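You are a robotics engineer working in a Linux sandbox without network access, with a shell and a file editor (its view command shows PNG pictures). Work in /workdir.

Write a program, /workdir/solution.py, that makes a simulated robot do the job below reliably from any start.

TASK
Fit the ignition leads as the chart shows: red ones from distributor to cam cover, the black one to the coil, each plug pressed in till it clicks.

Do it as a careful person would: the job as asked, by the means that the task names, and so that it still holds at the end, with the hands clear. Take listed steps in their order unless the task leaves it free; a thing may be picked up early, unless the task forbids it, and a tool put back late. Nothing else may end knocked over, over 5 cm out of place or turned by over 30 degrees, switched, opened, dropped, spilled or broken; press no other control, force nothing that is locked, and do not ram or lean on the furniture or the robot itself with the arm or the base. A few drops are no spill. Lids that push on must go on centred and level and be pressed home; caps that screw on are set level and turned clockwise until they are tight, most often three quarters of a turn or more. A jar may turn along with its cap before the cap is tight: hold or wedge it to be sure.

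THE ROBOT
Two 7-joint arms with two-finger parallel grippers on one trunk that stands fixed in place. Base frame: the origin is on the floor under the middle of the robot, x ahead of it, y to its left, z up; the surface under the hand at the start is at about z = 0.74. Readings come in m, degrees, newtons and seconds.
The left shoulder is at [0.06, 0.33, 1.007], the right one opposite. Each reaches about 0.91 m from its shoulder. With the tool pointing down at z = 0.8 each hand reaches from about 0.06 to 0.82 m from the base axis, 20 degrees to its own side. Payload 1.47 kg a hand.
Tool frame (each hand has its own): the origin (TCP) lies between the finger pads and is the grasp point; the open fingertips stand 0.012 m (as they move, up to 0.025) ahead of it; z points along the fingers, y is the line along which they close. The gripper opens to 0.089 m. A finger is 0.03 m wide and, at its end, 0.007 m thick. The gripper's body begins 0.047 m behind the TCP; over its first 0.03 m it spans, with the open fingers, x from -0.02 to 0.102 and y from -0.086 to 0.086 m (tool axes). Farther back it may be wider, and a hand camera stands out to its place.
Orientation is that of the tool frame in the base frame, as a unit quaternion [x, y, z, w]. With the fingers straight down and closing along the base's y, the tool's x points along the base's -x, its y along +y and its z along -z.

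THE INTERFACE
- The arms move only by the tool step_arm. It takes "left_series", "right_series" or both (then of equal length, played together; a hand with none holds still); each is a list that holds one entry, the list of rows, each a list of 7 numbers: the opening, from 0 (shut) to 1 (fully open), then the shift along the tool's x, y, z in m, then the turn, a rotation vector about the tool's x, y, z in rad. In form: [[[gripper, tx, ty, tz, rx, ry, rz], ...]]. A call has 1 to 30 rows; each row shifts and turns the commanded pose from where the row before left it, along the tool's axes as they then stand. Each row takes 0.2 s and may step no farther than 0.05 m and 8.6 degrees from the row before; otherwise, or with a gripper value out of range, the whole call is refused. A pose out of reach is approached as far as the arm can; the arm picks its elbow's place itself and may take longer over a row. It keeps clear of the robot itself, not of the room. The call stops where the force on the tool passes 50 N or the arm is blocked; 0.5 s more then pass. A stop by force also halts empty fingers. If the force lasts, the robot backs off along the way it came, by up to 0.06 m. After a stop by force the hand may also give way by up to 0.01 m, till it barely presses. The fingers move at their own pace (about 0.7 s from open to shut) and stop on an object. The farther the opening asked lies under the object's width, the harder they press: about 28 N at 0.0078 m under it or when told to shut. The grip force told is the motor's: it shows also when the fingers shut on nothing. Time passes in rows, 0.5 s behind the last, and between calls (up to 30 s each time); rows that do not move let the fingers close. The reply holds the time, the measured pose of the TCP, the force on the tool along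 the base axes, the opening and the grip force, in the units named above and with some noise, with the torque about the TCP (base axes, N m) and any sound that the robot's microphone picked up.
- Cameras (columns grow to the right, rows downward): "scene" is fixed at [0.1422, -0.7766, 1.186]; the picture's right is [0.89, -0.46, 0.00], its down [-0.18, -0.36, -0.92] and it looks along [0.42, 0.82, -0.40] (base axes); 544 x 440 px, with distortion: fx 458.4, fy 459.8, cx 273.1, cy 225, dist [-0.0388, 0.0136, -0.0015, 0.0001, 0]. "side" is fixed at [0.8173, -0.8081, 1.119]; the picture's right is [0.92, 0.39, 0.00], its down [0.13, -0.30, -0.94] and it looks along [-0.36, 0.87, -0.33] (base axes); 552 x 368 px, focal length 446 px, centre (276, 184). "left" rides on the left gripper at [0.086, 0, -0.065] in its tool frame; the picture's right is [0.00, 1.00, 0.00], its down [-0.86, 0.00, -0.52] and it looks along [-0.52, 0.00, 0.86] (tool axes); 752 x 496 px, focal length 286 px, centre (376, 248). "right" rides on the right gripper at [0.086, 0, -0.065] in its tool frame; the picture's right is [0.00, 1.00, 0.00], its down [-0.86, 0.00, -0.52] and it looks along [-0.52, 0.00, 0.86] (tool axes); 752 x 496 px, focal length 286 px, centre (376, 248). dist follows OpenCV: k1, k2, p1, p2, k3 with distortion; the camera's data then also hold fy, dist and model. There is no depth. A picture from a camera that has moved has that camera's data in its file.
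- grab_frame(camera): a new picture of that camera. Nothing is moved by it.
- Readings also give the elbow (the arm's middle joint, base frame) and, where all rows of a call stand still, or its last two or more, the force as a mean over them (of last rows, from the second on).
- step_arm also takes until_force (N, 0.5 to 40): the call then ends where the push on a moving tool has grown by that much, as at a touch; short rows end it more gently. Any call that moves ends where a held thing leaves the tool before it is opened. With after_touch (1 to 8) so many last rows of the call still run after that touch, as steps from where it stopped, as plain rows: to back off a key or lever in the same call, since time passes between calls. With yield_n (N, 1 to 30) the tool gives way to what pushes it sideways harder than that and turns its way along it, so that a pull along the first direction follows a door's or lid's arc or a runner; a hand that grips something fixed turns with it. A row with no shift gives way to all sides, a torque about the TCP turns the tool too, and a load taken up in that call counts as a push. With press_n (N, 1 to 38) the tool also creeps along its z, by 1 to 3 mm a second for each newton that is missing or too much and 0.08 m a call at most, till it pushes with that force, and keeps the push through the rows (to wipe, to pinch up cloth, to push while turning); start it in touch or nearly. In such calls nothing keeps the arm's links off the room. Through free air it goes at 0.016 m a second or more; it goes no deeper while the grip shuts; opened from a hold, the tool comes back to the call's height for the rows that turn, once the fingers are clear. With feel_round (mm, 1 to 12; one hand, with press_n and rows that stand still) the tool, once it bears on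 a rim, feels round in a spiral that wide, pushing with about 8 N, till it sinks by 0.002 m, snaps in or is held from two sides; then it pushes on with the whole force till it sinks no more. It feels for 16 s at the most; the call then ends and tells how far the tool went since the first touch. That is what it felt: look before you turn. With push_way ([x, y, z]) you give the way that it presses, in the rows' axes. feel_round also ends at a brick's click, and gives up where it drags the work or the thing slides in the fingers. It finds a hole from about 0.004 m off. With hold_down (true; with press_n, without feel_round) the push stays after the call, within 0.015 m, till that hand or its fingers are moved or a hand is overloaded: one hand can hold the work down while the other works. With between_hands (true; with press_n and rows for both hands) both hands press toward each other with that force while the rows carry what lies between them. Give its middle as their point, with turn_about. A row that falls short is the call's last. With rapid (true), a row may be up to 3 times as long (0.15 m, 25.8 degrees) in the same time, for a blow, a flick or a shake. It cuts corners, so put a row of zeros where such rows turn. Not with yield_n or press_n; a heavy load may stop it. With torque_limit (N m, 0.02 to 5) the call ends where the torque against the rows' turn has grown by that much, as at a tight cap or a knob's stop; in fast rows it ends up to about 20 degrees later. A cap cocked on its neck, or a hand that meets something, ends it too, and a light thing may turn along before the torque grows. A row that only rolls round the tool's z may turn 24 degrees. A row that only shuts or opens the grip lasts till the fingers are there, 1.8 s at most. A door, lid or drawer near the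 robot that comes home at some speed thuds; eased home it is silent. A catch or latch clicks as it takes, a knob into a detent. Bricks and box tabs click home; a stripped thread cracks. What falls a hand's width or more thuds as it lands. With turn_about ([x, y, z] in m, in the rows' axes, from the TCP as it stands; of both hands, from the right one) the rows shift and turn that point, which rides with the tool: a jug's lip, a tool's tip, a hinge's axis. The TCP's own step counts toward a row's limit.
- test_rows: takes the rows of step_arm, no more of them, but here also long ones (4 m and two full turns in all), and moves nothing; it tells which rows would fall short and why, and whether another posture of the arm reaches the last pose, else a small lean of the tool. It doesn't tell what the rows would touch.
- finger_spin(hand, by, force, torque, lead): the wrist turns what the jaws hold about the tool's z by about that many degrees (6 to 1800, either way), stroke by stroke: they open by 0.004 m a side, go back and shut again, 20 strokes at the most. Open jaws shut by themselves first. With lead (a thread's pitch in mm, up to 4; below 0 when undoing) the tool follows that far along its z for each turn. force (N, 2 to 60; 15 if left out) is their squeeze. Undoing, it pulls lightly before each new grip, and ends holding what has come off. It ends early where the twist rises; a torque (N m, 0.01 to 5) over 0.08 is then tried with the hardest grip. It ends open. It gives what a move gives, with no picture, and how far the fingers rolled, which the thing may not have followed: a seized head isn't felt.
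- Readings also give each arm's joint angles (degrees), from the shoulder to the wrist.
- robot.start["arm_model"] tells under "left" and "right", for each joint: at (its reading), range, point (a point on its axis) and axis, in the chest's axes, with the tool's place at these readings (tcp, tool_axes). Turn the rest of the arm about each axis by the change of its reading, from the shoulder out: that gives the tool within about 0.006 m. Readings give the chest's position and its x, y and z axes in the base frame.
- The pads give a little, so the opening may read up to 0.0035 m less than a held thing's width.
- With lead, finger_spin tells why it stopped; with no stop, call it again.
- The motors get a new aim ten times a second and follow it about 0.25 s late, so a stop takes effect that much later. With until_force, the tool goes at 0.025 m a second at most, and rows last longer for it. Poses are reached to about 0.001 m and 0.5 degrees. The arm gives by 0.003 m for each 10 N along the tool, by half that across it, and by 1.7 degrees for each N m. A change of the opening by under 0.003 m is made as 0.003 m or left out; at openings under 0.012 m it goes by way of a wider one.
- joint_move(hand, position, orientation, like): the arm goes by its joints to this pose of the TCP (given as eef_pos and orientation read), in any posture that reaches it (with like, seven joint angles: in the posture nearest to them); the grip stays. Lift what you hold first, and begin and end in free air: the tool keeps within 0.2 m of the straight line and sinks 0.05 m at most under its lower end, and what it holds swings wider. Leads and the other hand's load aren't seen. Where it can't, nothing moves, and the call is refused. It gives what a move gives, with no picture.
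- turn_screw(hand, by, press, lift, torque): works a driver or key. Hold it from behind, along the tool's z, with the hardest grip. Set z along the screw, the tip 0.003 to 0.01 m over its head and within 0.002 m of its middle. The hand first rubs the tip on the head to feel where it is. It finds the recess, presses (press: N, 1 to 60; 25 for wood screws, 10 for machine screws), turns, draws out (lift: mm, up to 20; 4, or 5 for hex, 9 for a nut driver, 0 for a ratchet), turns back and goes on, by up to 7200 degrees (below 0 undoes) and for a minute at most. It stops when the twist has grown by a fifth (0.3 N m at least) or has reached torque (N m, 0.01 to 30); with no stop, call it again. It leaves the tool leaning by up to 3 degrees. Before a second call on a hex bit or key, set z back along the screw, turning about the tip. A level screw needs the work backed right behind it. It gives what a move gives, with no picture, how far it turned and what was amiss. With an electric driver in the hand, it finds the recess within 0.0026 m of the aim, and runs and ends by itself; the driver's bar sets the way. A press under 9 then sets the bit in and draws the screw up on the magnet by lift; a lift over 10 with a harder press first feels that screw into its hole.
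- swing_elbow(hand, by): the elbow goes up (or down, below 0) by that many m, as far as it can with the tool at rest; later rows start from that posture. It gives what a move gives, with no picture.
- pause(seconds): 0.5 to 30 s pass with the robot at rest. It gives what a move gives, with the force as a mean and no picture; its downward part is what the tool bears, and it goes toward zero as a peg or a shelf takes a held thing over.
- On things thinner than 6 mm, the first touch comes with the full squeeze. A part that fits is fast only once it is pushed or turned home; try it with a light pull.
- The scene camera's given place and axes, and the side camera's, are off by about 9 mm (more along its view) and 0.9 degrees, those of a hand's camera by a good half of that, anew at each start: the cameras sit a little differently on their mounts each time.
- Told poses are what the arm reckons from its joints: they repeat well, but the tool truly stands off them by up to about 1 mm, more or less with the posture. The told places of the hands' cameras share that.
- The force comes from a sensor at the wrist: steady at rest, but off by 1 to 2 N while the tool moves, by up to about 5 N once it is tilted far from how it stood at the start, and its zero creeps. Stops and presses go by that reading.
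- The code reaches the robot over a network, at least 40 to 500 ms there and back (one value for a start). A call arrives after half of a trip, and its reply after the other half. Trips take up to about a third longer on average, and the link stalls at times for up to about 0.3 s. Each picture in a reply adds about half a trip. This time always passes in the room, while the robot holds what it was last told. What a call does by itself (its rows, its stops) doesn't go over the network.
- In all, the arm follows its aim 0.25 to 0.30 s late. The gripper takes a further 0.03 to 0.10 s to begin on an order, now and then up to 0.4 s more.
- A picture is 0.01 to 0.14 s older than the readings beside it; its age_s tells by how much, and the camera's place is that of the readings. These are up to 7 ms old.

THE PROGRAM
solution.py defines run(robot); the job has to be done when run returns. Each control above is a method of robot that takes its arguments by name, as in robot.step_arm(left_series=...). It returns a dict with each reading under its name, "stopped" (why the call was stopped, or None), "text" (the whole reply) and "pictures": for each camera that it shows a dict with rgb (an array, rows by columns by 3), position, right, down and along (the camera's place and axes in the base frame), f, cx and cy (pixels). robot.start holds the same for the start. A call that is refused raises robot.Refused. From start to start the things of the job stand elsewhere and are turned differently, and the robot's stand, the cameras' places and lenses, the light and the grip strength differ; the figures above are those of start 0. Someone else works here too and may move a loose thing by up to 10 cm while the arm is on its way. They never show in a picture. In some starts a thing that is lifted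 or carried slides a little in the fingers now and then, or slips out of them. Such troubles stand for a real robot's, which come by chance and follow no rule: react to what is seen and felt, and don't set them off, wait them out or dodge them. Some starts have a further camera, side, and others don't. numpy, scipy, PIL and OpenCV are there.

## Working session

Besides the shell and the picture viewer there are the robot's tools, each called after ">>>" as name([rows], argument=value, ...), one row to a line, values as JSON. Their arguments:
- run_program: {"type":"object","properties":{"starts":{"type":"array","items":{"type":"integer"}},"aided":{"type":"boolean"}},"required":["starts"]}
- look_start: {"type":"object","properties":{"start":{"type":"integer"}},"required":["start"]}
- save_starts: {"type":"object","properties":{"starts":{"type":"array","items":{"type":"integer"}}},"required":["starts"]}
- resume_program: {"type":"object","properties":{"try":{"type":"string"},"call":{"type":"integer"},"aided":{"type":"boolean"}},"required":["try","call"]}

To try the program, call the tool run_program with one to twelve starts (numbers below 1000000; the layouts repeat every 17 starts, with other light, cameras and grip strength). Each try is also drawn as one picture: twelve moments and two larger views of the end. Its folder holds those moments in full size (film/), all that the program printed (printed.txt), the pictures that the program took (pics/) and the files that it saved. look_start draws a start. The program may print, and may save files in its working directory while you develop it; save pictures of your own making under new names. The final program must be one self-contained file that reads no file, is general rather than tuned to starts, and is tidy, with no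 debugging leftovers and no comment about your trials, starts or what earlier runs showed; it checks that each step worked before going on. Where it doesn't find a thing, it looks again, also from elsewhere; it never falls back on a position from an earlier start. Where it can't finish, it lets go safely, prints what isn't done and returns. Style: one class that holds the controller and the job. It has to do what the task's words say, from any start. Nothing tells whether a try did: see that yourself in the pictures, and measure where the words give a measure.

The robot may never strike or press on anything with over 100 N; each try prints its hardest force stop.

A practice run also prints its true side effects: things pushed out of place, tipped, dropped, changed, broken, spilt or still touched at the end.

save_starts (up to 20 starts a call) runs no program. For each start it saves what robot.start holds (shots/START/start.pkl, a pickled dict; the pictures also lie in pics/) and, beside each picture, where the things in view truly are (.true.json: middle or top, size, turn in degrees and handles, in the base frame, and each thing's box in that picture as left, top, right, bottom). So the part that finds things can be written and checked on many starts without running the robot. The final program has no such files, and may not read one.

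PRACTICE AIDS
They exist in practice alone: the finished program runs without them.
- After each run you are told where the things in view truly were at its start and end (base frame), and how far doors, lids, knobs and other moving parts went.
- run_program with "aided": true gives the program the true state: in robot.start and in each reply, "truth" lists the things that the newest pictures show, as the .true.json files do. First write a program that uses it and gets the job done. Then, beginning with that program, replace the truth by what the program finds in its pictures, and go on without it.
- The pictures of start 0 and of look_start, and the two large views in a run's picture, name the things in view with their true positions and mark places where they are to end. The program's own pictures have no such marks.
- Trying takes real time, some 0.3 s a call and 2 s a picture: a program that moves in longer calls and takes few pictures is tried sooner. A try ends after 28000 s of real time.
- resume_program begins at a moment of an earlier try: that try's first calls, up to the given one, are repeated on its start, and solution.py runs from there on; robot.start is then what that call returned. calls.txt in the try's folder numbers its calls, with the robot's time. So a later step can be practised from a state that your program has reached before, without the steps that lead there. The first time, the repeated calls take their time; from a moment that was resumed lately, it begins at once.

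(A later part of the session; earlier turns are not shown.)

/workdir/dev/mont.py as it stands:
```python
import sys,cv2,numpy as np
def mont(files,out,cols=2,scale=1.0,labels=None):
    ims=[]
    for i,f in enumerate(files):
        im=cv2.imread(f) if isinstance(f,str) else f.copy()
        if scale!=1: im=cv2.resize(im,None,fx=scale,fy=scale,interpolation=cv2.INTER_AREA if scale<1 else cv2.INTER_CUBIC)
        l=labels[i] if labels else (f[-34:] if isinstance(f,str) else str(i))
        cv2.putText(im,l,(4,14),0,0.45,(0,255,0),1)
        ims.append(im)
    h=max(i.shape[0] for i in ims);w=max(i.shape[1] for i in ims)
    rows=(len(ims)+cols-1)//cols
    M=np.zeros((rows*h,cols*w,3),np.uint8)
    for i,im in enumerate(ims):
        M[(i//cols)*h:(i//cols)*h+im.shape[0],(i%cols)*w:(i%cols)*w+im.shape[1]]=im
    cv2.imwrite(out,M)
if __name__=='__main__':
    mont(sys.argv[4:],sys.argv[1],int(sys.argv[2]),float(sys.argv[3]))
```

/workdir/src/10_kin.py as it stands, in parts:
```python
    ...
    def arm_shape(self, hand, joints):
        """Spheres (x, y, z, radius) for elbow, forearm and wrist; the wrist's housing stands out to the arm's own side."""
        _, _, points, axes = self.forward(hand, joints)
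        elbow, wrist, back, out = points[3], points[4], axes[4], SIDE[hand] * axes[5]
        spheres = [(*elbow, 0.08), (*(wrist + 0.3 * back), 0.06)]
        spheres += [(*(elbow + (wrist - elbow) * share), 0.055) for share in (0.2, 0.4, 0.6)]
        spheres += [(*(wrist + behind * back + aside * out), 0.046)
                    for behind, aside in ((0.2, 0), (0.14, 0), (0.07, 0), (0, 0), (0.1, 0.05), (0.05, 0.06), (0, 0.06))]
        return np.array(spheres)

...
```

```bash
cd /workdir; cat src/50_drag.py src/60_insert.py
```

```text
    # ------------------------------------------------------------------ gripping and dragging on the bench

    def neighbours(self, plug):
        """The spots (n, 3) round a plug, 1 mm apart, that other leads cover, at the height of cord, pin or boot."""
        level = unit(plug.axis * (1, 1, 0))
        along, across = np.mgrid[-60:46, -45:46] * 0.001
        grid = np.r_[plug.shoulder[:2], BENCH + 0.007] + along[..., None] * level + across[..., None] * np.cross(UP, level)
        own = np.interp(along, (-0.06, -BOOT_LENGTH, -BOOT_STRAIGHT, 0.002, 0.003, PIN_LENGTH + 0.002, PIN_LENGTH + 0.003),
                        (0.009, 0.006, BOOT_RADIUS, BOOT_RADIUS, PIN_RADIUS, PIN_RADIUS, -0.003))
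        heights = np.zeros_like(along)
        for view in plug.views:
            tints = self.tints(view)
            other = np.abs(across) > own + 0.0012 + 0.004 * np.linalg.norm(view.place - plug.shoulder)
            rubber = np.maximum(tints["red"], tints["black"])
            for tint, width, height in ((rubber, 3, 0.007), (tints["brass"], 3, 0.0115), (rubber, 11, 0.016)):
                covered = ((sample(view, tint * view.free, grid) > 0.6) & other).astype(np.uint8)
                covered = cv2.morphologyEx(covered, cv2.MORPH_OPEN, cv2.getStructuringElement(cv2.MORPH_ELLIPSE, (width, width)))
                heights = np.maximum(heights, covered * height)
        grid[..., 2] = BENCH + heights
        return grid[heights > 0]

    @staticmethod
    def crowding(spots, place, axes, opening):
        """Cost of a grip whose fingers would land on some of the spots or shut on them."""
        columns = spots - np.outer((0, 0.004, 0.008), UP)[:, None]
        local = np.abs((columns - place) @ axes - (0, 0, FINGER_TIP - 0.03))
        area = np.sum((local < (FINGER_HALF_WIDTH + 0.001, opening / 2 + 0.0075, 0.0295)).all(-1).any(0))
        return 3 * (1 - np.exp(-area / 25)) + area / 200

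    def regret(self, place, axes):
        """Cost of a grip for being near, or like, those that have failed."""
        return sum((np.linalg.norm(place - at) < 0.04) * 0.5 + (np.linalg.norm(place - at) < 0.006 and np.trace(axes.T @ tool) > 2.8) * 2
                   for at, tool in self.misses)

    def plan_drag_grip(self, hand, plug, route=()):
        """The best grip for moving a lead by that plug, or None; one that also serves along the route is preferred."""
        grips, level, spots = [], unit(plug.axis * (1, 1, 0)), self.neighbours(plug)
        for behind, narrow, lift, slants, yaws, price in DRAG_GRIPS:
            for slant, yaw, roll, flip in itertools.product(slants, yaws, (0,) if lift else (0, -10, 10, -20, 20, -30, 30), (1, -1)):
                way = flip * turn(UP * np.radians(yaw)) @ level
                lean = turn(way * np.radians(roll))
                axes, opening, across = lean @ grip_axes(way, UP, slant), narrow + 0.0004 * abs(yaw), np.cross(UP, way)
                place = plug.shoulder - behind * level - way * 0.009 * slant / 55
                place[2] = BENCH + lift - (self.hand_shape(opening)[:8, :3] @ axes[2]).min()
                place += across * (lean[:, 2] @ across) / lean[2, 2] * (place[2] - plug.shoulder[2])
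                cost = price + abs(slant - 40) / 60 + (yaw / 30) ** 2 + abs(roll) / 12 + (flip < 0) * 0.8
                cost += self.crowding(spots, place, axes, opening) + self.regret(place, axes)
                grips.append(Record(place=place, axes=axes, away=lean[:, 2], opening=opening, lift=lift, cost=cost))
        best = None
        for grip in sorted(grips, key=lambda grip: grip.cost):
            if best is not None and grip.cost > best.cost:
                break
            joints = self.usable(hand, grip.place, grip.axes, grip.opening, 0.005)
            above = grip.place + 0.05 * grip.away, grip.axes
            if joints is None or self.usable(hand, *above, LOOK_OPENING, 0.004) is None or self.hands_gap(hand, *above) < 0.02:
                continue
            short = [self.usable(hand, *self.carried(grip, plug, *stop, DRAG_HEIGHT), grip.opening, -0.02) is None for stop in route]
            grip.cost += 25 * self.arch_touch(hand, joints) + 3 * sum(short[:-1]) + (3 if hand == "left" else 0.8) * sum(short[-1:])
            if best is None or grip.cost < best.cost:
                best = grip
        return best

    @staticmethod
    def carried(grip, plug, shoulder, axis, lift=0.0):
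        """Tool pose at which that grip has moved the plug over the bench to a new place and direction."""
        spin = turn(UP * np.radians(bearing(axis) - bearing(plug.axis)))
        place = np.r_[shoulder[:2], plug.shoulder[2] + lift] + spin @ (grip.place - plug.shoulder)
        return place, spin @ grip.axes

    def approach(self, hand, plug, plan):
        """Bring the open hand over a plug and look at it again from there. Returns plug and grip, or None."""
        grip = tried = plan(plug)
        for _ in range(3):
            if grip is None:
                break
            self.set_opening(hand, max(LOOK_OPENING, grip.opening))
            tried = grip
            if not self.travel(hand, grip.place + 0.05 * grip.away, grip.axes):
                break
            plug = self.find_again(self.picture(hand), plug)
            grip = plug and plan(plug)
            if grip and np.linalg.norm(grip.place - tried.place) < 0.04 and np.trace(grip.axes.T @ tried.axes) > 2.4:
                return plug, grip
        if tried is not None:
            self.misses.append((tried.place, tried.axes))
        return None

    def find_again(self, view, plug):
        """The same plug in a closer view, or None."""
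        alike = [other for other in self.find_plugs(view, plug.shoulder) if other.colour == plug.colour and other.axis @ plug.axis > 0.5]
        if not alike:
            return None
        return self.fit_plug([view], min(alike, key=lambda other: np.linalg.norm(other.shoulder - plug.shoulder)))

    def shut_on(self, hand, grip):
        """Lower the fingers on both sides of a plug till they touch, and shut them. True if they hold it."""
        self.follow(hand, [(grip.place + 0.05 * grip.away, grip.axes)], step=0.02)
        self.opening[hand] = grip.opening
        self.settle(hand, grip.place + 0.018 * grip.away, grip.axes)
        self.shift(hand, -0.022 * grip.away, step=0.003, until_force=3.5)
        place = self.pose(hand)[0] + 0.0008 * UP
        if grip.lift:
            place[2] = max(place[2], grip.place[2])
        if place[2] < grip.place[2] + 0.0045:
            self.follow(hand, [(place, grip.axes)])
            self.set_opening(hand, 0.0)
            if self.holding(hand):
                grip.place = self.pose(hand)[0]
                return True
        self.misses.append((grip.place, grip.axes))
        self.let_go(hand, grip.opening, grip.away)
        return False

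    def let_go(self, hand, opening, away=UP):
        self.set_opening(hand, opening)
        self.shift(hand, 0.05 * away)

    def holding(self, hand):
        return self.state[hand + "_opening"] > 0.0025

    def take(self, hand, plug, route=()):
        """Grip a plug for moving its lead along a route of (place, direction). Returns plug and grip, or None."""
        found = self.approach(hand, plug, lambda seen: self.plan_drag_grip(hand, seen, route))
        return found if found is not None and self.shut_on(hand, found[1]) else None

    def drag(self, hand, plug, route, gently=False, watched=False):
        """Pull a lead by a plug along a route, just over the bench and as far as the arm can follow. True if it moved."""
        found = self.take(hand, plug, route)
        if found is None:
            return False
        plug, grip = found
        poses, steps, joints = [(grip.place + DRAG_HEIGHT * grip.away, grip.axes)], [], self.joints(hand)
        for pose in (self.carried(grip, plug, *stop, DRAG_HEIGHT) for stop in route):
            steps += self.between((steps or poses)[-1], pose, DRAG_STEP, 6)
        for place, axes in steps:
            place = self.pushed_clear(place, axes, grip.opening)
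            joints = None if place is None else self.inverse(hand, place, axes, joints)
            if joints is None or self.arm_clearance(hand, joints) < 0:
                break
            poses.append((place, axes))
        if watched:
            self.pull_free(plug.colour, grip.axes.T @ (plug.shoulder - grip.place), poses)
        else:
            self.pull(hand, poses, gently)
        moved = np.linalg.norm(self.pose(hand)[0] - poses[0][0]) > 0.6 * np.linalg.norm(steps[-1][0] - poses[0][0]) - 0.005
        if not moved:
            self.misses.append((grip.place, grip.axes))
        self.shift(hand, (grip.place[2] + 0.003 - self.aim[hand][0][2]) * UP, step=0.006, until_force=4)
        self.let_go(hand, max(grip.opening + 0.004, 0.024))
        return moved

    def pull(self, hand, poses, gently=False):
        limit = {"until_force": 9} if gently or self.snagged else {}
        return self.follow(hand, poses, step=0.045, angle=8, **limit) and self.holding(hand)

    def pull_free(self, colour, shoulder, poses):
        """Pull the right hand's lead out of the heap in stages; the left hand takes back the leads that come along."""
        resting = [plug.shoulder for plug in self.left_plugs()]
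        for first in range(0, len(poses), STEPS_PER_LOOK):
            if not self.pull("right", poses[first:first + STEPS_PER_LOOK]):
                break
            place, axes = self.pose("right")
            self.take_back(colour, place + axes @ shoulder, resting)

    def left_plugs(self):
        self.rest("left")
        return [plug for plug in self.plugs_in([self.picture("left")]) if self.points_left(plug)]

    def take_back(self, colour, held, resting):
        """Pull back the left plugs that have left their resting places, save that of the lead which is held by its other end."""
        sure = True
        for _ in range(4):
            moved = [plug for plug in self.left_plugs() if all(np.linalg.norm(plug.shoulder - at) > 0.04 for at in resting)]
            own = self.mate(Record(colour=colour, shoulder=held), moved) if sure else None
            options = []
            for plug in moved:
                x, y = plug.shoulder[:2]
                back = min(y + STEPS_PER_LOOK * DRAG_STEP, self.sockets["C"][1] + LANE_GOAL[plug.colour] + 0.02)
                if plug is not own and back > y + 0.04:
                    place = np.array([max(x, self.sockets["C"][0] + 0.12), back, BENCH + BOOT_RADIUS])
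                    options.append(("left", plug, [(place, heading(90))], -12 * y))
            choice = self.best_drag(options)
            if choice is None:
                break
            if self.drag(*choice, gently=True):
                resting.append(choice[2][0][0])
            elif own is not None and self.mate(Record(colour=colour, shoulder=held), [choice[1]]):
                resting.append(choice[1].shoulder)
                sure = False
        self.rest("left")

    def pushed_clear(self, place, axes, opening):
        """The place, shifted across the lane as little as keeps the hand clear of the room, or None."""
        for aside in (0, 0.01, -0.01, 0.02, -0.02, 0.03, -0.03, 0.045, -0.045):
            if self.hand_clearance(place + (aside, 0, 0), axes, opening) > 0.007:
                return place + (aside, 0, 0)
        return None

    # ------------------------------------------------------------------ holding and fitting plugs

    def plan_fit_grip(self, hand, plug):
        """A slanted grip on the boot of a lying plug that leaves the pin and the boot's front free, or None.

        The black lead is too short for both hands to lean over it, so the hand for the coil stands more upright.
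        """
        level = unit(plug.axis * (1, 1, 0))
        for lean in (28, 20) if (hand, plug.colour) == ("right", "black") else (57, 52, 47):
            slant = min(lean + dip(plug.axis), 57)
            axes = grip_axes(plug.axis, UP, slant)
            low, front = np.array([(-FINGER_HALF_WIDTH, 0, FINGER_TIP), (FINGER_HALF_WIDTH, 0, FINGER_TIP)]) @ axes.T
            place = np.r_[plug.shoulder[:2], BENCH - low[2]]
            place -= level * ((place + front - plug.shoulder) @ plug.axis + 0.0012) / (level @ plug.axis)
            if all(self.usable(hand, place + UP * up, axes, LOOK_OPENING, 0.006) is not None for up in (0, 0.05)):
                return Record(place=place, axes=axes, away=UP, opening=0.03, lift=0.0, slant=slant)
        return None

    def measure_tilt(self, hand, plug):
        """The plug's pose from further views with the hand rolled about it: a springy cord can tip it onto its pin."""
        views, (place, axes) = list(plug.views), self.aim[hand]
        for side in (-1, 1):
            for roll in (24, 17, 11):
                spin = turn(plug.axis * side * np.radians(roll))
                pose = plug.shoulder + spin @ (place - plug.shoulder), spin @ axes
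                if self.usable(hand, *pose, self.opening[hand], 0.006) is not None:
                    self.follow(hand, [pose])
                    views.append(self.picture(hand))
                    break
        self.follow(hand, [(place, axes)])
        return self.fit_plug(views, plug)

    def pick_up(self, hand, plug):
        """Grip a plug so that it can be fitted, and note how it sits in the hand. True if it is held."""
        found = self.approach(hand, plug, lambda seen: self.plan_fit_grip(hand, seen))
        if found is None:
            return False
        plug = self.measure_tilt(hand, found[0])
        grip = self.plan_fit_grip(hand, plug)
        if grip is None or not self.shut_on(hand, grip):
            return False
        if abs(self.state[hand + "_opening"] - 2 * BOOT_RADIUS) > 0.0025:
            self.let_go(hand, grip.opening)
            return False
        self.held[hand] = Record(colour=plug.colour, slant=grip.slant, lay=(plug.shoulder, bearing(plug.axis), dip(plug.axis)),
                                 shoulder=grip.axes.T @ (plug.shoulder - grip.place) * (1, 0, 1))
        return True

    def holding_pose(self, hand, shoulder, way, pitch):
        """Tool pose that has the held plug's shoulder at a place and its pin pitched down from a heading (degrees)."""
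        sin, cos = np.sin(np.radians(pitch)), np.cos(np.radians(pitch))
        axes = grip_axes(heading(way) * cos - UP * sin, heading(way) * sin + UP * cos, self.held[hand].slant)
        return shoulder - axes @ self.held[hand].shoulder, axes

    def move_plugs(self, stop):
        """Take the held plugs to a stop, which is (shoulder, heading, pitch) per hand. True if they got there."""
        poses = {hand: self.holding_pose(hand, *stop[hand]) for hand in stop if hand in self.held}
        return not poses or self.play([poses], step=0.025, angle=6)

    def carry(self, stops):
        """Take the held plugs through stops, and keep these as the way back. True if no plug was lost."""
        for stop in stops:
            if not self.move_plugs(stop) or not all(self.holding(hand) for hand in self.held):
                return False
            self.trail.append(stop)
        return True

    def plan_carry(self, colour, ends):
        """Stops that stand both plugs up, so that the cord rises into an arch, and bring them over their sockets."""
        cord = LEAD_LENGTH[colour] - 2 * BOOT_LENGTH
        over = {hand: self.sockets[name] + (PIN_LENGTH + HOVER) * UP for hand, name in ends.items()}
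        start = np.mean([self.held[hand].lay[0] for hand in ends], axis=0)
        end = np.mean(list(over.values()), axis=0) + (0.11, 0, 0)
        stops = []
        for share, height, turned, pitch in ((0.1, 0.05, 0.0, 45), (0.6, 0.11, 0.3, 62), (1.0, 0.15, 0.75, 75)):
            ways = {hand: 90 * SIDE[hand] * (1 - turned) + self.hand_way(hand, name) * turned for hand, name in ends.items()}
            bend = np.arccos(np.cos(np.radians(pitch)) * np.mean(np.abs(np.sin(np.radians(list(ways.values()))))))
            span = 0.96 * cord * np.sin(bend) / bend + 2 * BOOT_LENGTH * np.cos(bend)
            middle = np.r_[(start + (end - start) * share)[:2], BENCH + height]
            stops.append({hand: (middle + (0, SIDE[hand] * span / 2, 0), ways[hand], pitch) for hand in ends})
        for behind, pitch in ((0.07, 82), (0.0, 90)):
            stops.append({hand: (over[hand] + (behind, 0, 0), self.hand_way(hand, name), pitch) for hand, name in ends.items()})
        return stops

    @staticmethod
    def hand_way(hand, name):
        """Heading from a socket to the hand that fills it: behind the row, and a little to the hand's own side."""
        return {"coil": -45, "C": 30}.get(name, 15 * SIDE[hand])

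    def seat(self, hand, name):
        """Press the plug that hangs over the named socket home. True if it clicked."""
        view, socket, way = self.picture(hand), self.sockets[name], self.hand_way(hand, name)
        pixel = self.sight_sockets(view, self.sockets, 0.005).get(name)
        if pixel is not None:
            ray = view.axes @ np.r_[(pixel - view.centre) / view.f, 1]
            off = view.place + ray * (socket[2] - view.place[2]) / ray[2] - socket
            socket = socket + off - 0.6 * heading(way) * (off @ heading(way))
        return self.insert(hand, *self.holding_pose(hand, socket + PIN_LENGTH * UP, way, 90), way)

    def withdraw(self, ends):
        """Let go of the fitted plugs and draw both hands back from under the arch."""
        self.opening.update({hand: 0.024 for hand in ends})
        self.play([{hand: self.aim[hand] for hand in ends}])
        self.held.clear()
        self.trail.clear()
        stops = [{hand: (self.aim[hand][0] + heading(self.hand_way(hand, name)) * out + UP * up, self.aim[hand][1])
                  for hand, name in ends.items()} for out, up in ((0.012, 0.012), (0.07, 0.03), (0.1, 0.05))]
        self.play(stops, step=0.02)

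    def insert(self, hand, level, axes, way):
        """Try for the hole round the pose at which the pin's tip is at its rim. True once the plug has clicked home."""
        for ahead, aside in PROBES:
            self.settle(hand, level + 0.001 * (ahead * heading(way) + aside * heading(way + 90) + 4 * UP), axes)
            self.follow(hand, [self.aim[hand]] * 3)
            if self.press_home(hand, level[2]):
                return True
            self.follow(hand, [(np.r_[self.pose(hand)[0][:2], level[2] + 0.006], axes)], step=0.006)
            if not self.holding(hand):
                break
        return False

    def press_home(self, hand, level):
        """Press down in short steps, yielding to side loads, till the click and a firm seat; ends early on the rim."""
        clicks, idle = self.clicks, self.force(hand)
        self.shift(hand, -0.006 * UP, step=0.003)
        for _ in range(28):
            load, depth = self.force(hand) - idle, level - self.pose(hand)[0][2]
            if load[2] > (16 if self.clicks > clicks else 11 if depth < 0.0065 else 33) or depth > PIN_LENGTH + 0.007:
                break
            self.shift(hand, np.r_[np.clip(0.0002 * load[:2], -0.001, 0.001), -0.0015])
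        self.follow(hand, [(self.pose(hand)[0] + 0.0005 * UP, self.aim[hand][1])])
        return self.clicks > clicks
```

```bash
cd /workdir; cat src/70_job.py src/90_run.py; cat dev/wrap.py dev/m_a.py dev/t24.py dev/t25.py dev/t26.py
```

```text
    # ------------------------------------------------------------------ sorting the leads on the bench

    def lane(self, y):
        """A place on the line behind the row along which a lead is laid out before it is fitted."""
        row = self.sockets["C"][0]
        return np.array([min(row + 0.18, max(row + 0.15, 0.6)) + self.lane_shift, y, BENCH + BOOT_RADIUS])

    def plugs_in(self, views):
        """The loose plugs in the views, each once and as the nearest view shows it."""
        plugs = []
        for view in views:
            for plug in self.find_plugs(view):
                plug.views, plug.range = [view], np.linalg.norm(plug.shoulder - view.place)
                plugs.append(plug)
        single = []
        for plug in sorted(plugs, key=lambda plug: plug.range):
            if all(other.views[0] is plug.views[0] or np.linalg.norm(other.shoulder - plug.shoulder) > 0.015 for other in single):
                single.append(plug)
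        return single

    def scan(self, thorough):
        """The loose plugs seen from the hands' rests, also past narrowed fingers, and if thorough from further places."""
        for hand in SIDE:
            self.rest(hand)
        views = [self.picture(hand) for hand in SIDE]
        self.find_chart(views)
        self.set_opening("right", 0.014)
        views.append(self.picture("right"))
        if thorough:
            row, middle = self.sockets["C"][:2]
            views += [self.look_down("right", row + x, y, 0.34) for x, y in ((0.03, -0.85), (0.15, -0.55), (0.15, middle - 0.05))]
        return self.plugs_in([view for view in views if view is not None])

    def best_drag(self, options):
        """The (hand, plug, route) that is easiest to do, of options (hand, plug, route, extra cost), or None."""
        grips = [self.plan_drag_grip(*option[:3]) for option in options]
        costs = [(grip.cost + option[3], option[:3]) for grip, option in zip(grips, options) if grip is not None]
        return min(costs, key=lambda cost: cost[0])[1] if costs else None

    def drag_best(self, options, watched=False):
        choice = self.best_drag(options)
        return choice is not None and self.drag(*choice, watched=watched)

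    def yard_route(self, plug, others):
        """The way for a right plug that takes its lead out of the lane and lays it beside those in the yard.

        Each red lead goes less deep and farther back than the last, so that its near plug stands out; the black one lies behind all.
        """
        row, lane = self.sockets["C"][0], self.lane(0)[0]
        gate = np.array([np.clip(plug.shoulder[0], row + 0.1, row + 0.2), min(plug.shoulder[1], self.sockets["coil"][1]) - 0.15, 0])
        if plug.colour == "black":
            end = np.array([lane + 0.09, YARD_DEPTHS[1] - LEAD_LENGTH["black"] - 0.01, 0])
            return [(np.r_[max(gate[0], lane + 0.06), gate[1:]], heading(-85)), (end, heading(-90))]
        waiting = [other.shoulder[1] + 0.065 for other in others if other.colour == "red" and other.axis[1] > 0 and other.shoulder[1] < LANE_END]
        depth = np.clip(max(waiting, default=-1.0), *YARD_DEPTHS)
        end = np.array([max(row - 0.07, 0.27) + depth - YARD_DEPTHS[0], depth - LEAD_LENGTH["red"], 0])
        return [(gate, heading(-90)), ((gate + 3 * end) / 4 - (0.02, 0, 0), heading(-85)), (end, heading(-80))]

    def lane_route(self, plug, y):
        """The way for a left plug that pulls its lead along the lane, up to y."""
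        entry = np.clip(plug.shoulder[1] + 0.08, self.sockets["coil"][1] - 0.1, y)
        return [(self.lane(entry), heading(85)), (self.lane(y), heading(90))]

    def return_route(self, plug):
        """A U-turn, after which the plug leads the other way."""
        side, (x, y) = np.sign(plug.axis[1]), plug.shoulder[:2]
        x = min(max(x, self.lane(0)[0] - 0.1), self.lane(0)[0] + 0.02)
        return [(np.array([x + out, y - side * back, 0]), heading(side * way))
                for out, back, way in ((0.02, 0.02, 20), (0.05, 0.14, -40), (0.04, 0.32, -60))]

    def parking_options(self, plugs, strays, keep):
        """Drags that take strays to the yard: the front ones first, the black one late, and the plug keep last of all."""
        return [("right", plug, self.yard_route(plug, plugs), 12 * plug.shoulder[0] + 1.5 * (plug.colour == "black") + 3 * (plug is keep))
                for plug in plugs if not self.points_left(plug) and plug.shoulder[1] > LANE_END - LEAD_LENGTH[plug.colour]
                and any(stray.colour == plug.colour for stray in strays)]

    def part(self, head, options):
        """Hold one lead by its left plug while another, which has hooked onto it, is pulled away. True if that moved."""
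        choice = self.best_drag(options)
        found = choice and self.take("left", head)
        if not found:
            return False
        moved = self.drag(*choice, gently=True)
        self.let_go("left", max(found[1].opening + 0.004, 0.024), found[1].away)
        return moved

    def stir(self, plugs, awkward):
        """When the plain moves fail: take any of the awkward plugs to the yard, or turn its lead round. True if one moved."""
        options = [(hand, plug, self.return_route(plug), 1) for plug in awkward for hand in SIDE]
        options += [("right", plug, self.yard_route(plug, plugs), 0) for plug in awkward
                    if not self.points_left(plug) and plug.shoulder[1] > LANE_END - 0.2]
        return self.drag_best([(hand, plug, route, extra + 3 * (plug.shoulder[1] < LANE_END)) for hand, plug, route, extra in options])

    def lay_out(self, colour, afresh):
        """Get one lead of that colour to lie straight and alone in the lane, afresh even if it does; returns its left plug."""
        goal, handover = self.sockets["C"][1] + np.array([LANE_GOAL[colour], 0.17])
        fetched, failures = False, 0
        for _ in range(45):
            plugs = self.scan(thorough=failures > 0)
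            heads = [plug for plug in plugs if plug.colour == colour and self.points_left(plug)]
            head = max(heads, key=lambda plug: plug.shoulder[1], default=None)
            tail = head and self.mate(head, plugs)
            strays = [plug for plug in plugs if plug.shoulder[1] > LANE_END and plug is not head and plug is not tail]
            handed = head is not None and head.shoulder[1] > handover - 0.06
            if failures % 3 == 2:
                done = self.stir(plugs, strays or [plug for plug in plugs if plug.colour == colour])
            elif strays and not (fetched and handed) and failures < 6:
                done = self.drag_best(self.parking_options(plugs, strays, None), watched=True)
            elif not handed:
                fetched = done = self.drag_best([("right", plug, self.lane_route(plug, handover), -12 * plug.shoulder[:2].sum())
                                                 for plug in heads])
            elif head.shoulder[1] < goal - 0.04 or self.plan_fit_grip("left", head) is None:
                done = self.drag("left", head, self.lane_route(head, goal))
            elif strays and failures < 6:
                done = self.part(head, self.parking_options(plugs, strays, tail))
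            elif tail is not None and (afresh or not self.within_reach(tail)):
                done = self.drag("right", tail, [(self.lane(goal - LEAD_LENGTH[colour] - 0.07), heading(-90))])
                afresh = False
            elif tail is not None:
                self.rest("right")
                return head
            else:
                done = False
            failures = 0 if done else failures + 1
            if failures > 11:
                break
        raise RuntimeError(f"no {colour} lead could be laid out")

    def within_reach(self, tail):
        """Whether the right hand can take that plug, also once lifting the lead's other end has drawn it a little to the left."""
        return all(self.plan_fit_grip("right", Record(colour=tail.colour, shoulder=tail.shoulder + (0, drawn, 0), axis=tail.axis))
                   for drawn in (0.0, 0.035))

    @staticmethod
    def points_left(plug):
        return plug.axis[1] > 0.2

    @staticmethod
    def mate(end, plugs):
        """The plug at the other end of a lead that lies about straight, or None."""
        def slack(plug):
            return LEAD_LENGTH[end.colour] - np.linalg.norm(plug.shoulder - end.shoulder)

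        others = [plug for plug in plugs if plug.colour == end.colour and -0.03 < slack(plug) < 0.06
                  and plug.axis @ (plug.shoulder - end.shoulder) > 0]
        return min(others, key=lambda plug: abs(slack(plug)), default=None)

    # ------------------------------------------------------------------ the job

    def take_both_ends(self, colour, afresh):
        """Grip the laid-out lead with the left hand, tilt that out of the way, and grip the other end with the right."""
        head = self.lay_out(colour, afresh)
        if not self.pick_up("left", head):
            return False
        head.shoulder, way, pitch = self.held["left"].lay
        if not self.carry([{"left": (head.shoulder + 0.02 * UP, way, pitch)}, {"left": (head.shoulder + 0.035 * UP, 90, 45)}]):
            return False
        tail = self.mate(head, self.plugs_in([self.picture("right")]))
        if tail is None or not self.pick_up("right", tail):
            return False
        shoulder, way, pitch = self.held["right"].lay
        return self.carry([{**self.trail[-1], "right": (shoulder + (0, 0.008, 0.02), way, pitch)}])

    def fit_lead(self, colour, ends, afresh):
        """One try at a lead. True once both of its plugs have clicked home and the hands are away."""
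        if not self.take_both_ends(colour, afresh):
            return False
        if not self.carry(self.plan_carry(colour, ends)):
            return False
        if not all(self.holding(hand) and self.seat(hand, name) for hand, name in ends.items()):
            return False
        self.withdraw(ends)
        self.fitted.append((colour, ends))
        self.misses.clear()
        self.snagged = False
        for hand in SIDE:
            self.rest(hand)
        return True

    def put_down(self):
        """Take what the hands hold back the way that it came, out of its socket if need be, and lay it in the lane."""
        for stop in reversed(self.trail):
            for hand in [hand for hand in self.held if not self.holding(hand)]:
                del self.held[hand]
                self.snagged = True
                self.shift(hand, 0.05 * (UP + heading(45 * SIDE[hand])))
                self.rest(hand)
            if "right" in self.held and "right" not in stop:
                self.lay_down("right")
            self.move_plugs(stop)
        self.trail.clear()
        for hand in list(self.held):
            self.lay_down(hand)

    def lay_down(self, hand):
        shoulder, way, pitch = self.held[hand].lay
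        self.move_plugs({hand: (shoulder + 0.003 * UP, way, pitch)})
        del self.held[hand]
        self.let_go(hand, 0.03)
        self.rest(hand)

    def fit_all(self):
        for colour, ends in LEADS[len(self.fitted):]:
            for attempt, self.lane_shift in enumerate(LANE_SHIFTS):
                if self.fit_lead(colour, ends, afresh=attempt > 0):
                    break
                self.put_down()
            else:
                raise RuntimeError(f"a {colour} lead would not go in")

    def empty_sockets(self):
        """Names of the sockets whose open hole shows from the hands' rests."""
        return {name for hand in SIDE for name in self.sight_sockets(self.picture(hand), self.sockets, 0.003)}

    def work(self):
        """Do the job, or as much of it as can be done, end with the hands empty and clear, and tell how it stands."""
        try:
            self.survey()
            self.fit_all()
        except (RuntimeError, self.robot.Refused) as trouble:
            print("Stopped:", trouble)
            self.put_down()
            for hand in SIDE:
                if self.opening[hand] == 0:
                    self.let_go(hand, 0.03)
        empty = set()
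        if self.sockets:
            for hand in SIDE:
                self.rest(hand)
            empty = self.empty_sockets()
        undone = [f"{colour} lead {' to '.join(ends.values())}" for colour, ends in LEADS
                  if (colour, ends) not in self.fitted or empty & set(ends.values())]
        print("Not fitted: " + ", ".join(undone) if undone else "All five leads are fitted.")


def run(robot):
    LeadFitter(robot).work()


# ======================= development only =======================
import pickle, time, os, sys, traceback
np.set_printoptions(precision=4, suppress=True, linewidth=220)
_log = []
def print(*a):
    if not _log: _log.append(open('log.txt', 'w', buffering=1))
    _log[0].write(' '.join(map(str, a)) + '\n')
class Proxy:
    def __init__(s, r, F):
        s.r = r; s.F = F; s.start = r.start; s.Refused = r.Refused; s.n = 0
    def __getattr__(s, k):
        f = getattr(s.r, k)
        def g(**a):
            s.n += 1
            if time.time() - T0 > LIMIT * 60: raise TimeoutError('dev limit')
            try:
                out = f(**a)
            except s.r.Refused as e:
                print('   REFUSED', k, e); raise
            if 'truth' in out: s.F.truth = out['truth']
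            if k != 'grab_frame':
                extra = [l[:200] for l in out['text'].split('\n') if not l.startswith(('left_', 'right_', 'chest', 'time', 'left joints', 'right joints'))]
                if 'as much as was asked' in str(out['stopped']) and a.get('until_force', 0) < 6: pass
                elif out['stopped'] or extra: print(f'   [{s.n} t={out["time"]}] {k}', out['stopped'], extra)
            return out
        return g
class Dev(LeadFitter):
    def __init__(s, robot):
        s.truth = robot.start.get('truth'); s.npic = 0; s.tag = ''
        found = None
        if robot.start['time'] > 0:
            import glob
            for p in sorted(glob.glob('/workdir/runs/*/ckpt_*.pkl')):
                d = pickle.load(open(p, 'rb'))
                if abs(d.get('time', -9) - robot.start['time']) < 0.11 and all(np.linalg.norm(d['at'][h] - robot.start[h + '_eef_pos']) < 0.001 for h in SIDE): found = p
            found = found or RESUME
            s.arm_model = lambda hand: None
        LeadFitter.__init__(s, Proxy(robot, s))
        s.stage = ''
        if found:
            del s.arm_model
            s.load(found); s.stage = found.split('ckpt_')[1][:-4]; print('resumed', found)
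    def log(s, *a): print(f'[{s.robot.n} t={s.state["time"]:.0f}]', *a)
    def picture(s, hand):
        v = LeadFitter.picture(s, hand); s.npic += 1
        d = dict(vars(v)); d['rgb'] = v.rgb.astype(np.uint8); d['truth'] = s.truth; d['tag'] = s.tag
        d['pose'] = s.pose(hand); d['held'] = s.held.get(hand); d['caller'] = [f.name for f in traceback.extract_stack()[-6:-1]]
        pickle.dump(d, open(f'view_{s.npic:03d}.pkl', 'wb'))
        cv2.imwrite(f'view_{s.npic:03d}.png', d['rgb'][..., ::-1])
        v.number = s.npic; s.log('pic', s.npic, hand, s.tag)
        return v
    def shot(s, cam, name):
        cv2.imwrite(f'{name}_{cam}.png', s.robot.grab_frame(camera=cam)['pictures'][cam]['rgb'][..., ::-1])
    def film(s, name):
        s.nfilm = getattr(s, 'nfilm', 0) + 1
        for cam in FILM:
            try: s.shot(cam, f'f{s.nfilm:02d}_{name}')
            except s.robot.Refused: pass
    def calibrate(s, hand, views):
        t = time.time(); seen = LeadFitter.calibrate(s, hand, views)
        s.log('calib', hand, len(views), s.camera_error[hand] * 1000, len(seen), 'cpu', round(time.time() - t, 1))
        return seen
    def travel(s, hand, place, axes):
        ok = LeadFitter.travel(s, hand, place, axes)
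        if not ok or VERBOSE: s.log('travel', hand, place, ok, np.degrees(s.joints(hand)).round(0), ((s.pose(hand)[0] - place) * 1000).round(1))
        return ok
    def save(s, name):
        d = {k: v for k, v in vars(s).items() if k not in ('robot', 'state')}; d['calls'] = s.robot.n; d['time'] = s.state['time']; d['at'] = {h: s.pose(h)[0] for h in SIDE}
        pickle.dump(d, open(f'ckpt_{name}.pkl', 'wb')); s.log('CHECKPOINT', name, 'calls', s.robot.n)
    def load(s, path):
        d = pickle.load(open(path, 'rb')); s.robot.n = d.pop('calls'); vars(s).update(d)
    def shut_on(s, hand, grip):
        want = grip.place.copy(); r = LeadFitter.shut_on(s, hand, grip)
        s.log('take', hand, r, want, 'dz', round((grip.place[2] - want[2]) * 1000, 1), 'open', round(grip.opening, 4), 'lift', grip.lift, 'lean', round(90 - dip(grip.axes[:, 2])), 'cost', round(float(getattr(grip, 'cost', 0)), 2), '->', s.state[hand + '_opening'])
        return r
    def approach(s, hand, plug, plan):
        r = LeadFitter.approach(s, hand, plug, plan)
        s.log('approach', hand, plug.colour, plug.shoulder[:2], r and f'moved {np.linalg.norm(r[0].shoulder - plug.shoulder) * 1000:.0f}')
        return r
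    def drag(s, hand, plug, route, gently=False, watched=False):
        s.log('DRAG', sys._getframe(1).f_code.co_name, sys._getframe(2).f_code.co_name, hand, plug.colour, plug.shoulder[:2].round(2), '->', np.round(route[-1][0][:2], 2))
        r = LeadFitter.drag(s, hand, plug, route, gently, watched)
        if not r: s.log('DRAG failed')
        return r
    @staticmethod
    def brief(plugs): return [(plug.colour[0], *plug.shoulder[:2].round(2).tolist(), round(bearing(plug.axis))) for plug in plugs]
    def scan(s, thorough):
        r = LeadFitter.scan(s, thorough); s.log('scan', s.brief(r)); return r
    def left_plugs(s):
        r = LeadFitter.left_plugs(s); s.log('  watch', s.pose('right')[0][:2].round(2), s.brief(r)); return r
    def best_drag(s, options):
        r = LeadFitter.best_drag(s, options)
        if options: s.log('options' if r else 'NO GRIP', [(o[0], o[1].shoulder[:2].round(3).tolist()) for o in options])
        return r
    def measure_tilt(s, hand, plug):
        r = LeadFitter.measure_tilt(s, hand, plug); s.log('tilt', hand, r.shoulder, round(dip(r.axis), 1), round(bearing(r.axis)), len(r.views)); return r
    def seat(s, hand, name):
        s.log('seat', name); return LeadFitter.seat(s, hand, name)
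    def press_home(s, hand, level):
        r = LeadFitter.press_home(s, hand, level); s.log('probe', r, 'depth', round((level - s.pose(hand)[0][2]) * 1000, 1)); return r
    def take_both_ends(s, colour, afresh):
        r = LeadFitter.take_both_ends(s, colour, afresh)
        if r: s.save('both%d' % len(s.fitted))
        return r
    def fit_lead(s, colour, ends, afresh):
        r = LeadFitter.fit_lead(s, colour, ends, afresh)
        if r: s.save(ends['left'])
        else: s.log('FAILED TRY', ends, list(s.held)); s.film('failed')
        return r
    def survey(s):
        if not s.stage: LeadFitter.survey(s); s.save('survey')
    def empty_sockets(s):
        r = LeadFitter.empty_sockets(s); s.log('EMPTY', r); return r
    def let_go(s, hand, opening, away=UP):
        s.log('let go', hand, s.pose(hand)[0], 'opening', s.state[hand + '_opening'])
        LeadFitter.let_go(s, hand, opening, away)
VERBOSE = False
T0 = time.time(); LIMIT = 60
RESUME = None
FILM = ('scene',)
def run(robot):
    try:
        Dev(robot).work()
    except Exception:
        print(traceback.format_exc())
exec(open('/workdir/dev/lib.py').read())
F=fitter(50,'017')
j=np.radians([-4,49,2,71,28,94,-113])
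p,a,pts,ax=F.forward('left',j); print(p,a); print(pts); print(ax)
print(F.arm_clearance('left',j),F.hand_clearance(p,a,0.016)); print(F.room_distance(F.forearm('left',j))); print(F.fixtures()[0][0])
exec(open('/workdir/dev/lib.py').read())
import re
rows=[]
for d in sorted(glob.glob('runs/017_start*')):
    run,s=re.match(r'runs/(\d+)_start(\d+)',d).groups(); s=int(s); F=fitter(s,run,'S1'); F.fitted=[]
    for p in sorted(glob.glob(d+'/view_*.pkl')):
        v=pickle.load(open(p,'rb')); h=v['hand']; pl,ax=v['pose']
        for dz in (0,-0.05):
            if dz and pl[2]>0.87: continue
            j=F.posture(h,pl+dz*UP,ax)
            if j is None: continue
            _,_,pts,tu=F.forward(h,j)
            g=[min((np.minimum(F.room_distance(q),q[:,2]-BENCH)-0.042)) for sg in (1,-1) for q in [pts[4]+sg*0.065*tu[5]+np.outer((0,0.05,0.1),tu[4])]]
            rows.append((min(g),g,s,h,p[-7:-4],dz,v['caller'][-3:],pl.round(2)))
rows.sort(key=lambda r:r[0])
for r in rows[:25]: print(np.round(r[1],3),*r[2:])
exec(open('/workdir/dev/lib.py').read())
F=fitter(0); fs=[]
for k,(h,j,p) in enumerate(pickle.load(open('runs/018_start0/arm.pkl','rb'))):
    v=Record(place=np.array(p['position']),axes=np.column_stack([p[q] for q in ('right','down','along')]),f=p['f'],centre=np.array([p['cx'],p['cy']]))
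    im=np.ascontiguousarray(p['rgb'][...,::-1]); im=(255*(im/255.)**1.6).astype(np.uint8)
    pl,ax,pts,tu=F.forward(h,j)
    def circ(c,r,col): 
        cv2.circle(im,tuple(project(v,c).round().astype(int).tolist()),int(r*v.f/((c-v.place)@v.axes[:,2])),col,1)
    if hasattr(F,'arm_shape'):
        for c in F.arm_shape(h,j): circ(c[:3],c[3],(0,0,255))
    else:
      for c in F.forearm(h,j): circ(c,0.06,(0,200,0))
      for t in (0,0.1): circ(pts[4]+0.065*tu[5]+t*tu[4],0.042,(0,0,255)); circ(pts[4]-0.065*tu[5]+t*tu[4],0.042,(255,0,0))
    for c in F.hand_shape(0.089)[-14:]: circ(pl+ax@c[:3],c[3],(0,255,255))
    cv2.imwrite(f'v/arm{k}.png',im); fs.append(f'v/arm{k}.png'); print(h,np.degrees(j).round())
```

```bash
cd /workdir; cat dev/lib.py; sed -i 's/elbow, wrist, back, out = points\[3\], points\[4\], axes\[4\], SIDE\[hand\] \* axes\[5\]/elbow, wrist, back, out = points[3], points[4], SIDE[hand] * axes[4], SIDE[hand] * axes[5]/' src/10_kin.py; python3 dev/t26.py; python3 mont.py v/arms.png 4 0.7 v/arm[0-7].png
```

```text
import glob,pickle,time,json,sys,os
exec(''.join(open(f).read() for f in sorted(glob.glob('/workdir/src/[0-8]*.py'))))
np.set_printoptions(precision=4,suppress=True,linewidth=220)
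sys.path.insert(0,'/workdir'); from mont import mont
def fitter(s,run=None,ck='survey'):
    st=pickle.load(open(f'/workdir/shots/{s%17}/start.pkl','rb')); F=LeadFitter(Record(start=st))
    p=f'/workdir/runs/{run}_start{s}/ckpt_{ck}.pkl'
    if run and os.path.exists(p): vars(F).update(pickle.load(open(p,'rb')))
    return F
def view(F,run,s,n):
    v=Record(**pickle.load(open(f'/workdir/runs/{run}_start{s}/view_{n:03d}.pkl','rb'))); v.rgb=v.rgb.astype(np.float32); v.number=n
    return F.correct_view(v,F.camera_error[v.hand])
def views(F,run,s):
    return [view(F,run,s,int(p[-7:-4])) for p in sorted(glob.glob(f'/workdir/runs/{run}_start{s}/view_*.pkl'))]
def bgr(v): return np.ascontiguousarray(v.rgb[...,::-1].astype(np.uint8))
def true_plugs(things):
    out=[]
    leads=[t for t in things if 'lead' in t['name']]
    ends=[np.array(c) for l in leads for c in l['corners']]
    for t in things:
        if 'plug' in t['name']:
            c=np.array(t['centre']); e=min(ends,key=lambda e:np.linalg.norm(e-c)) if ends else c+1
            a=unit(c-e) if np.linalg.norm(c-e)<0.035 else None
            out.append(Record(colour=t['name'].split()[0],centre=c,axis=a,shoulder=None if a is None else c+a*0.011,raw=t))
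    return out
def start_truth(s):
    th=[]
    for f in glob.glob(f'/workdir/shots/{s%17}/pics/*.true.json'):
        for t in json.load(open(f))['things']:
            if not any(t['name']==u['name'] and t['centre']==u['centre'] for u in th): th.append(t)
    return th
right [  21.   12.   -0.  109.    0.   58. -160.]
right [  21.   12.   -0.  109.    0.   58. -160.]
right [ 32.  28.  -2.  98. -46.  91. 136.]
right [ 32.  28.  -2.  98. -46.  91. 136.]
left [  25.   16.    0.  104.   -0.   60. -155.]
left [  25.   16.    0.  104.   -0.   60. -155.]
left [ 43.  54.  -3.  55. -40. 110. 130.]
left [ 43.  54.  -3.  55. -40. 110. 130.]
```

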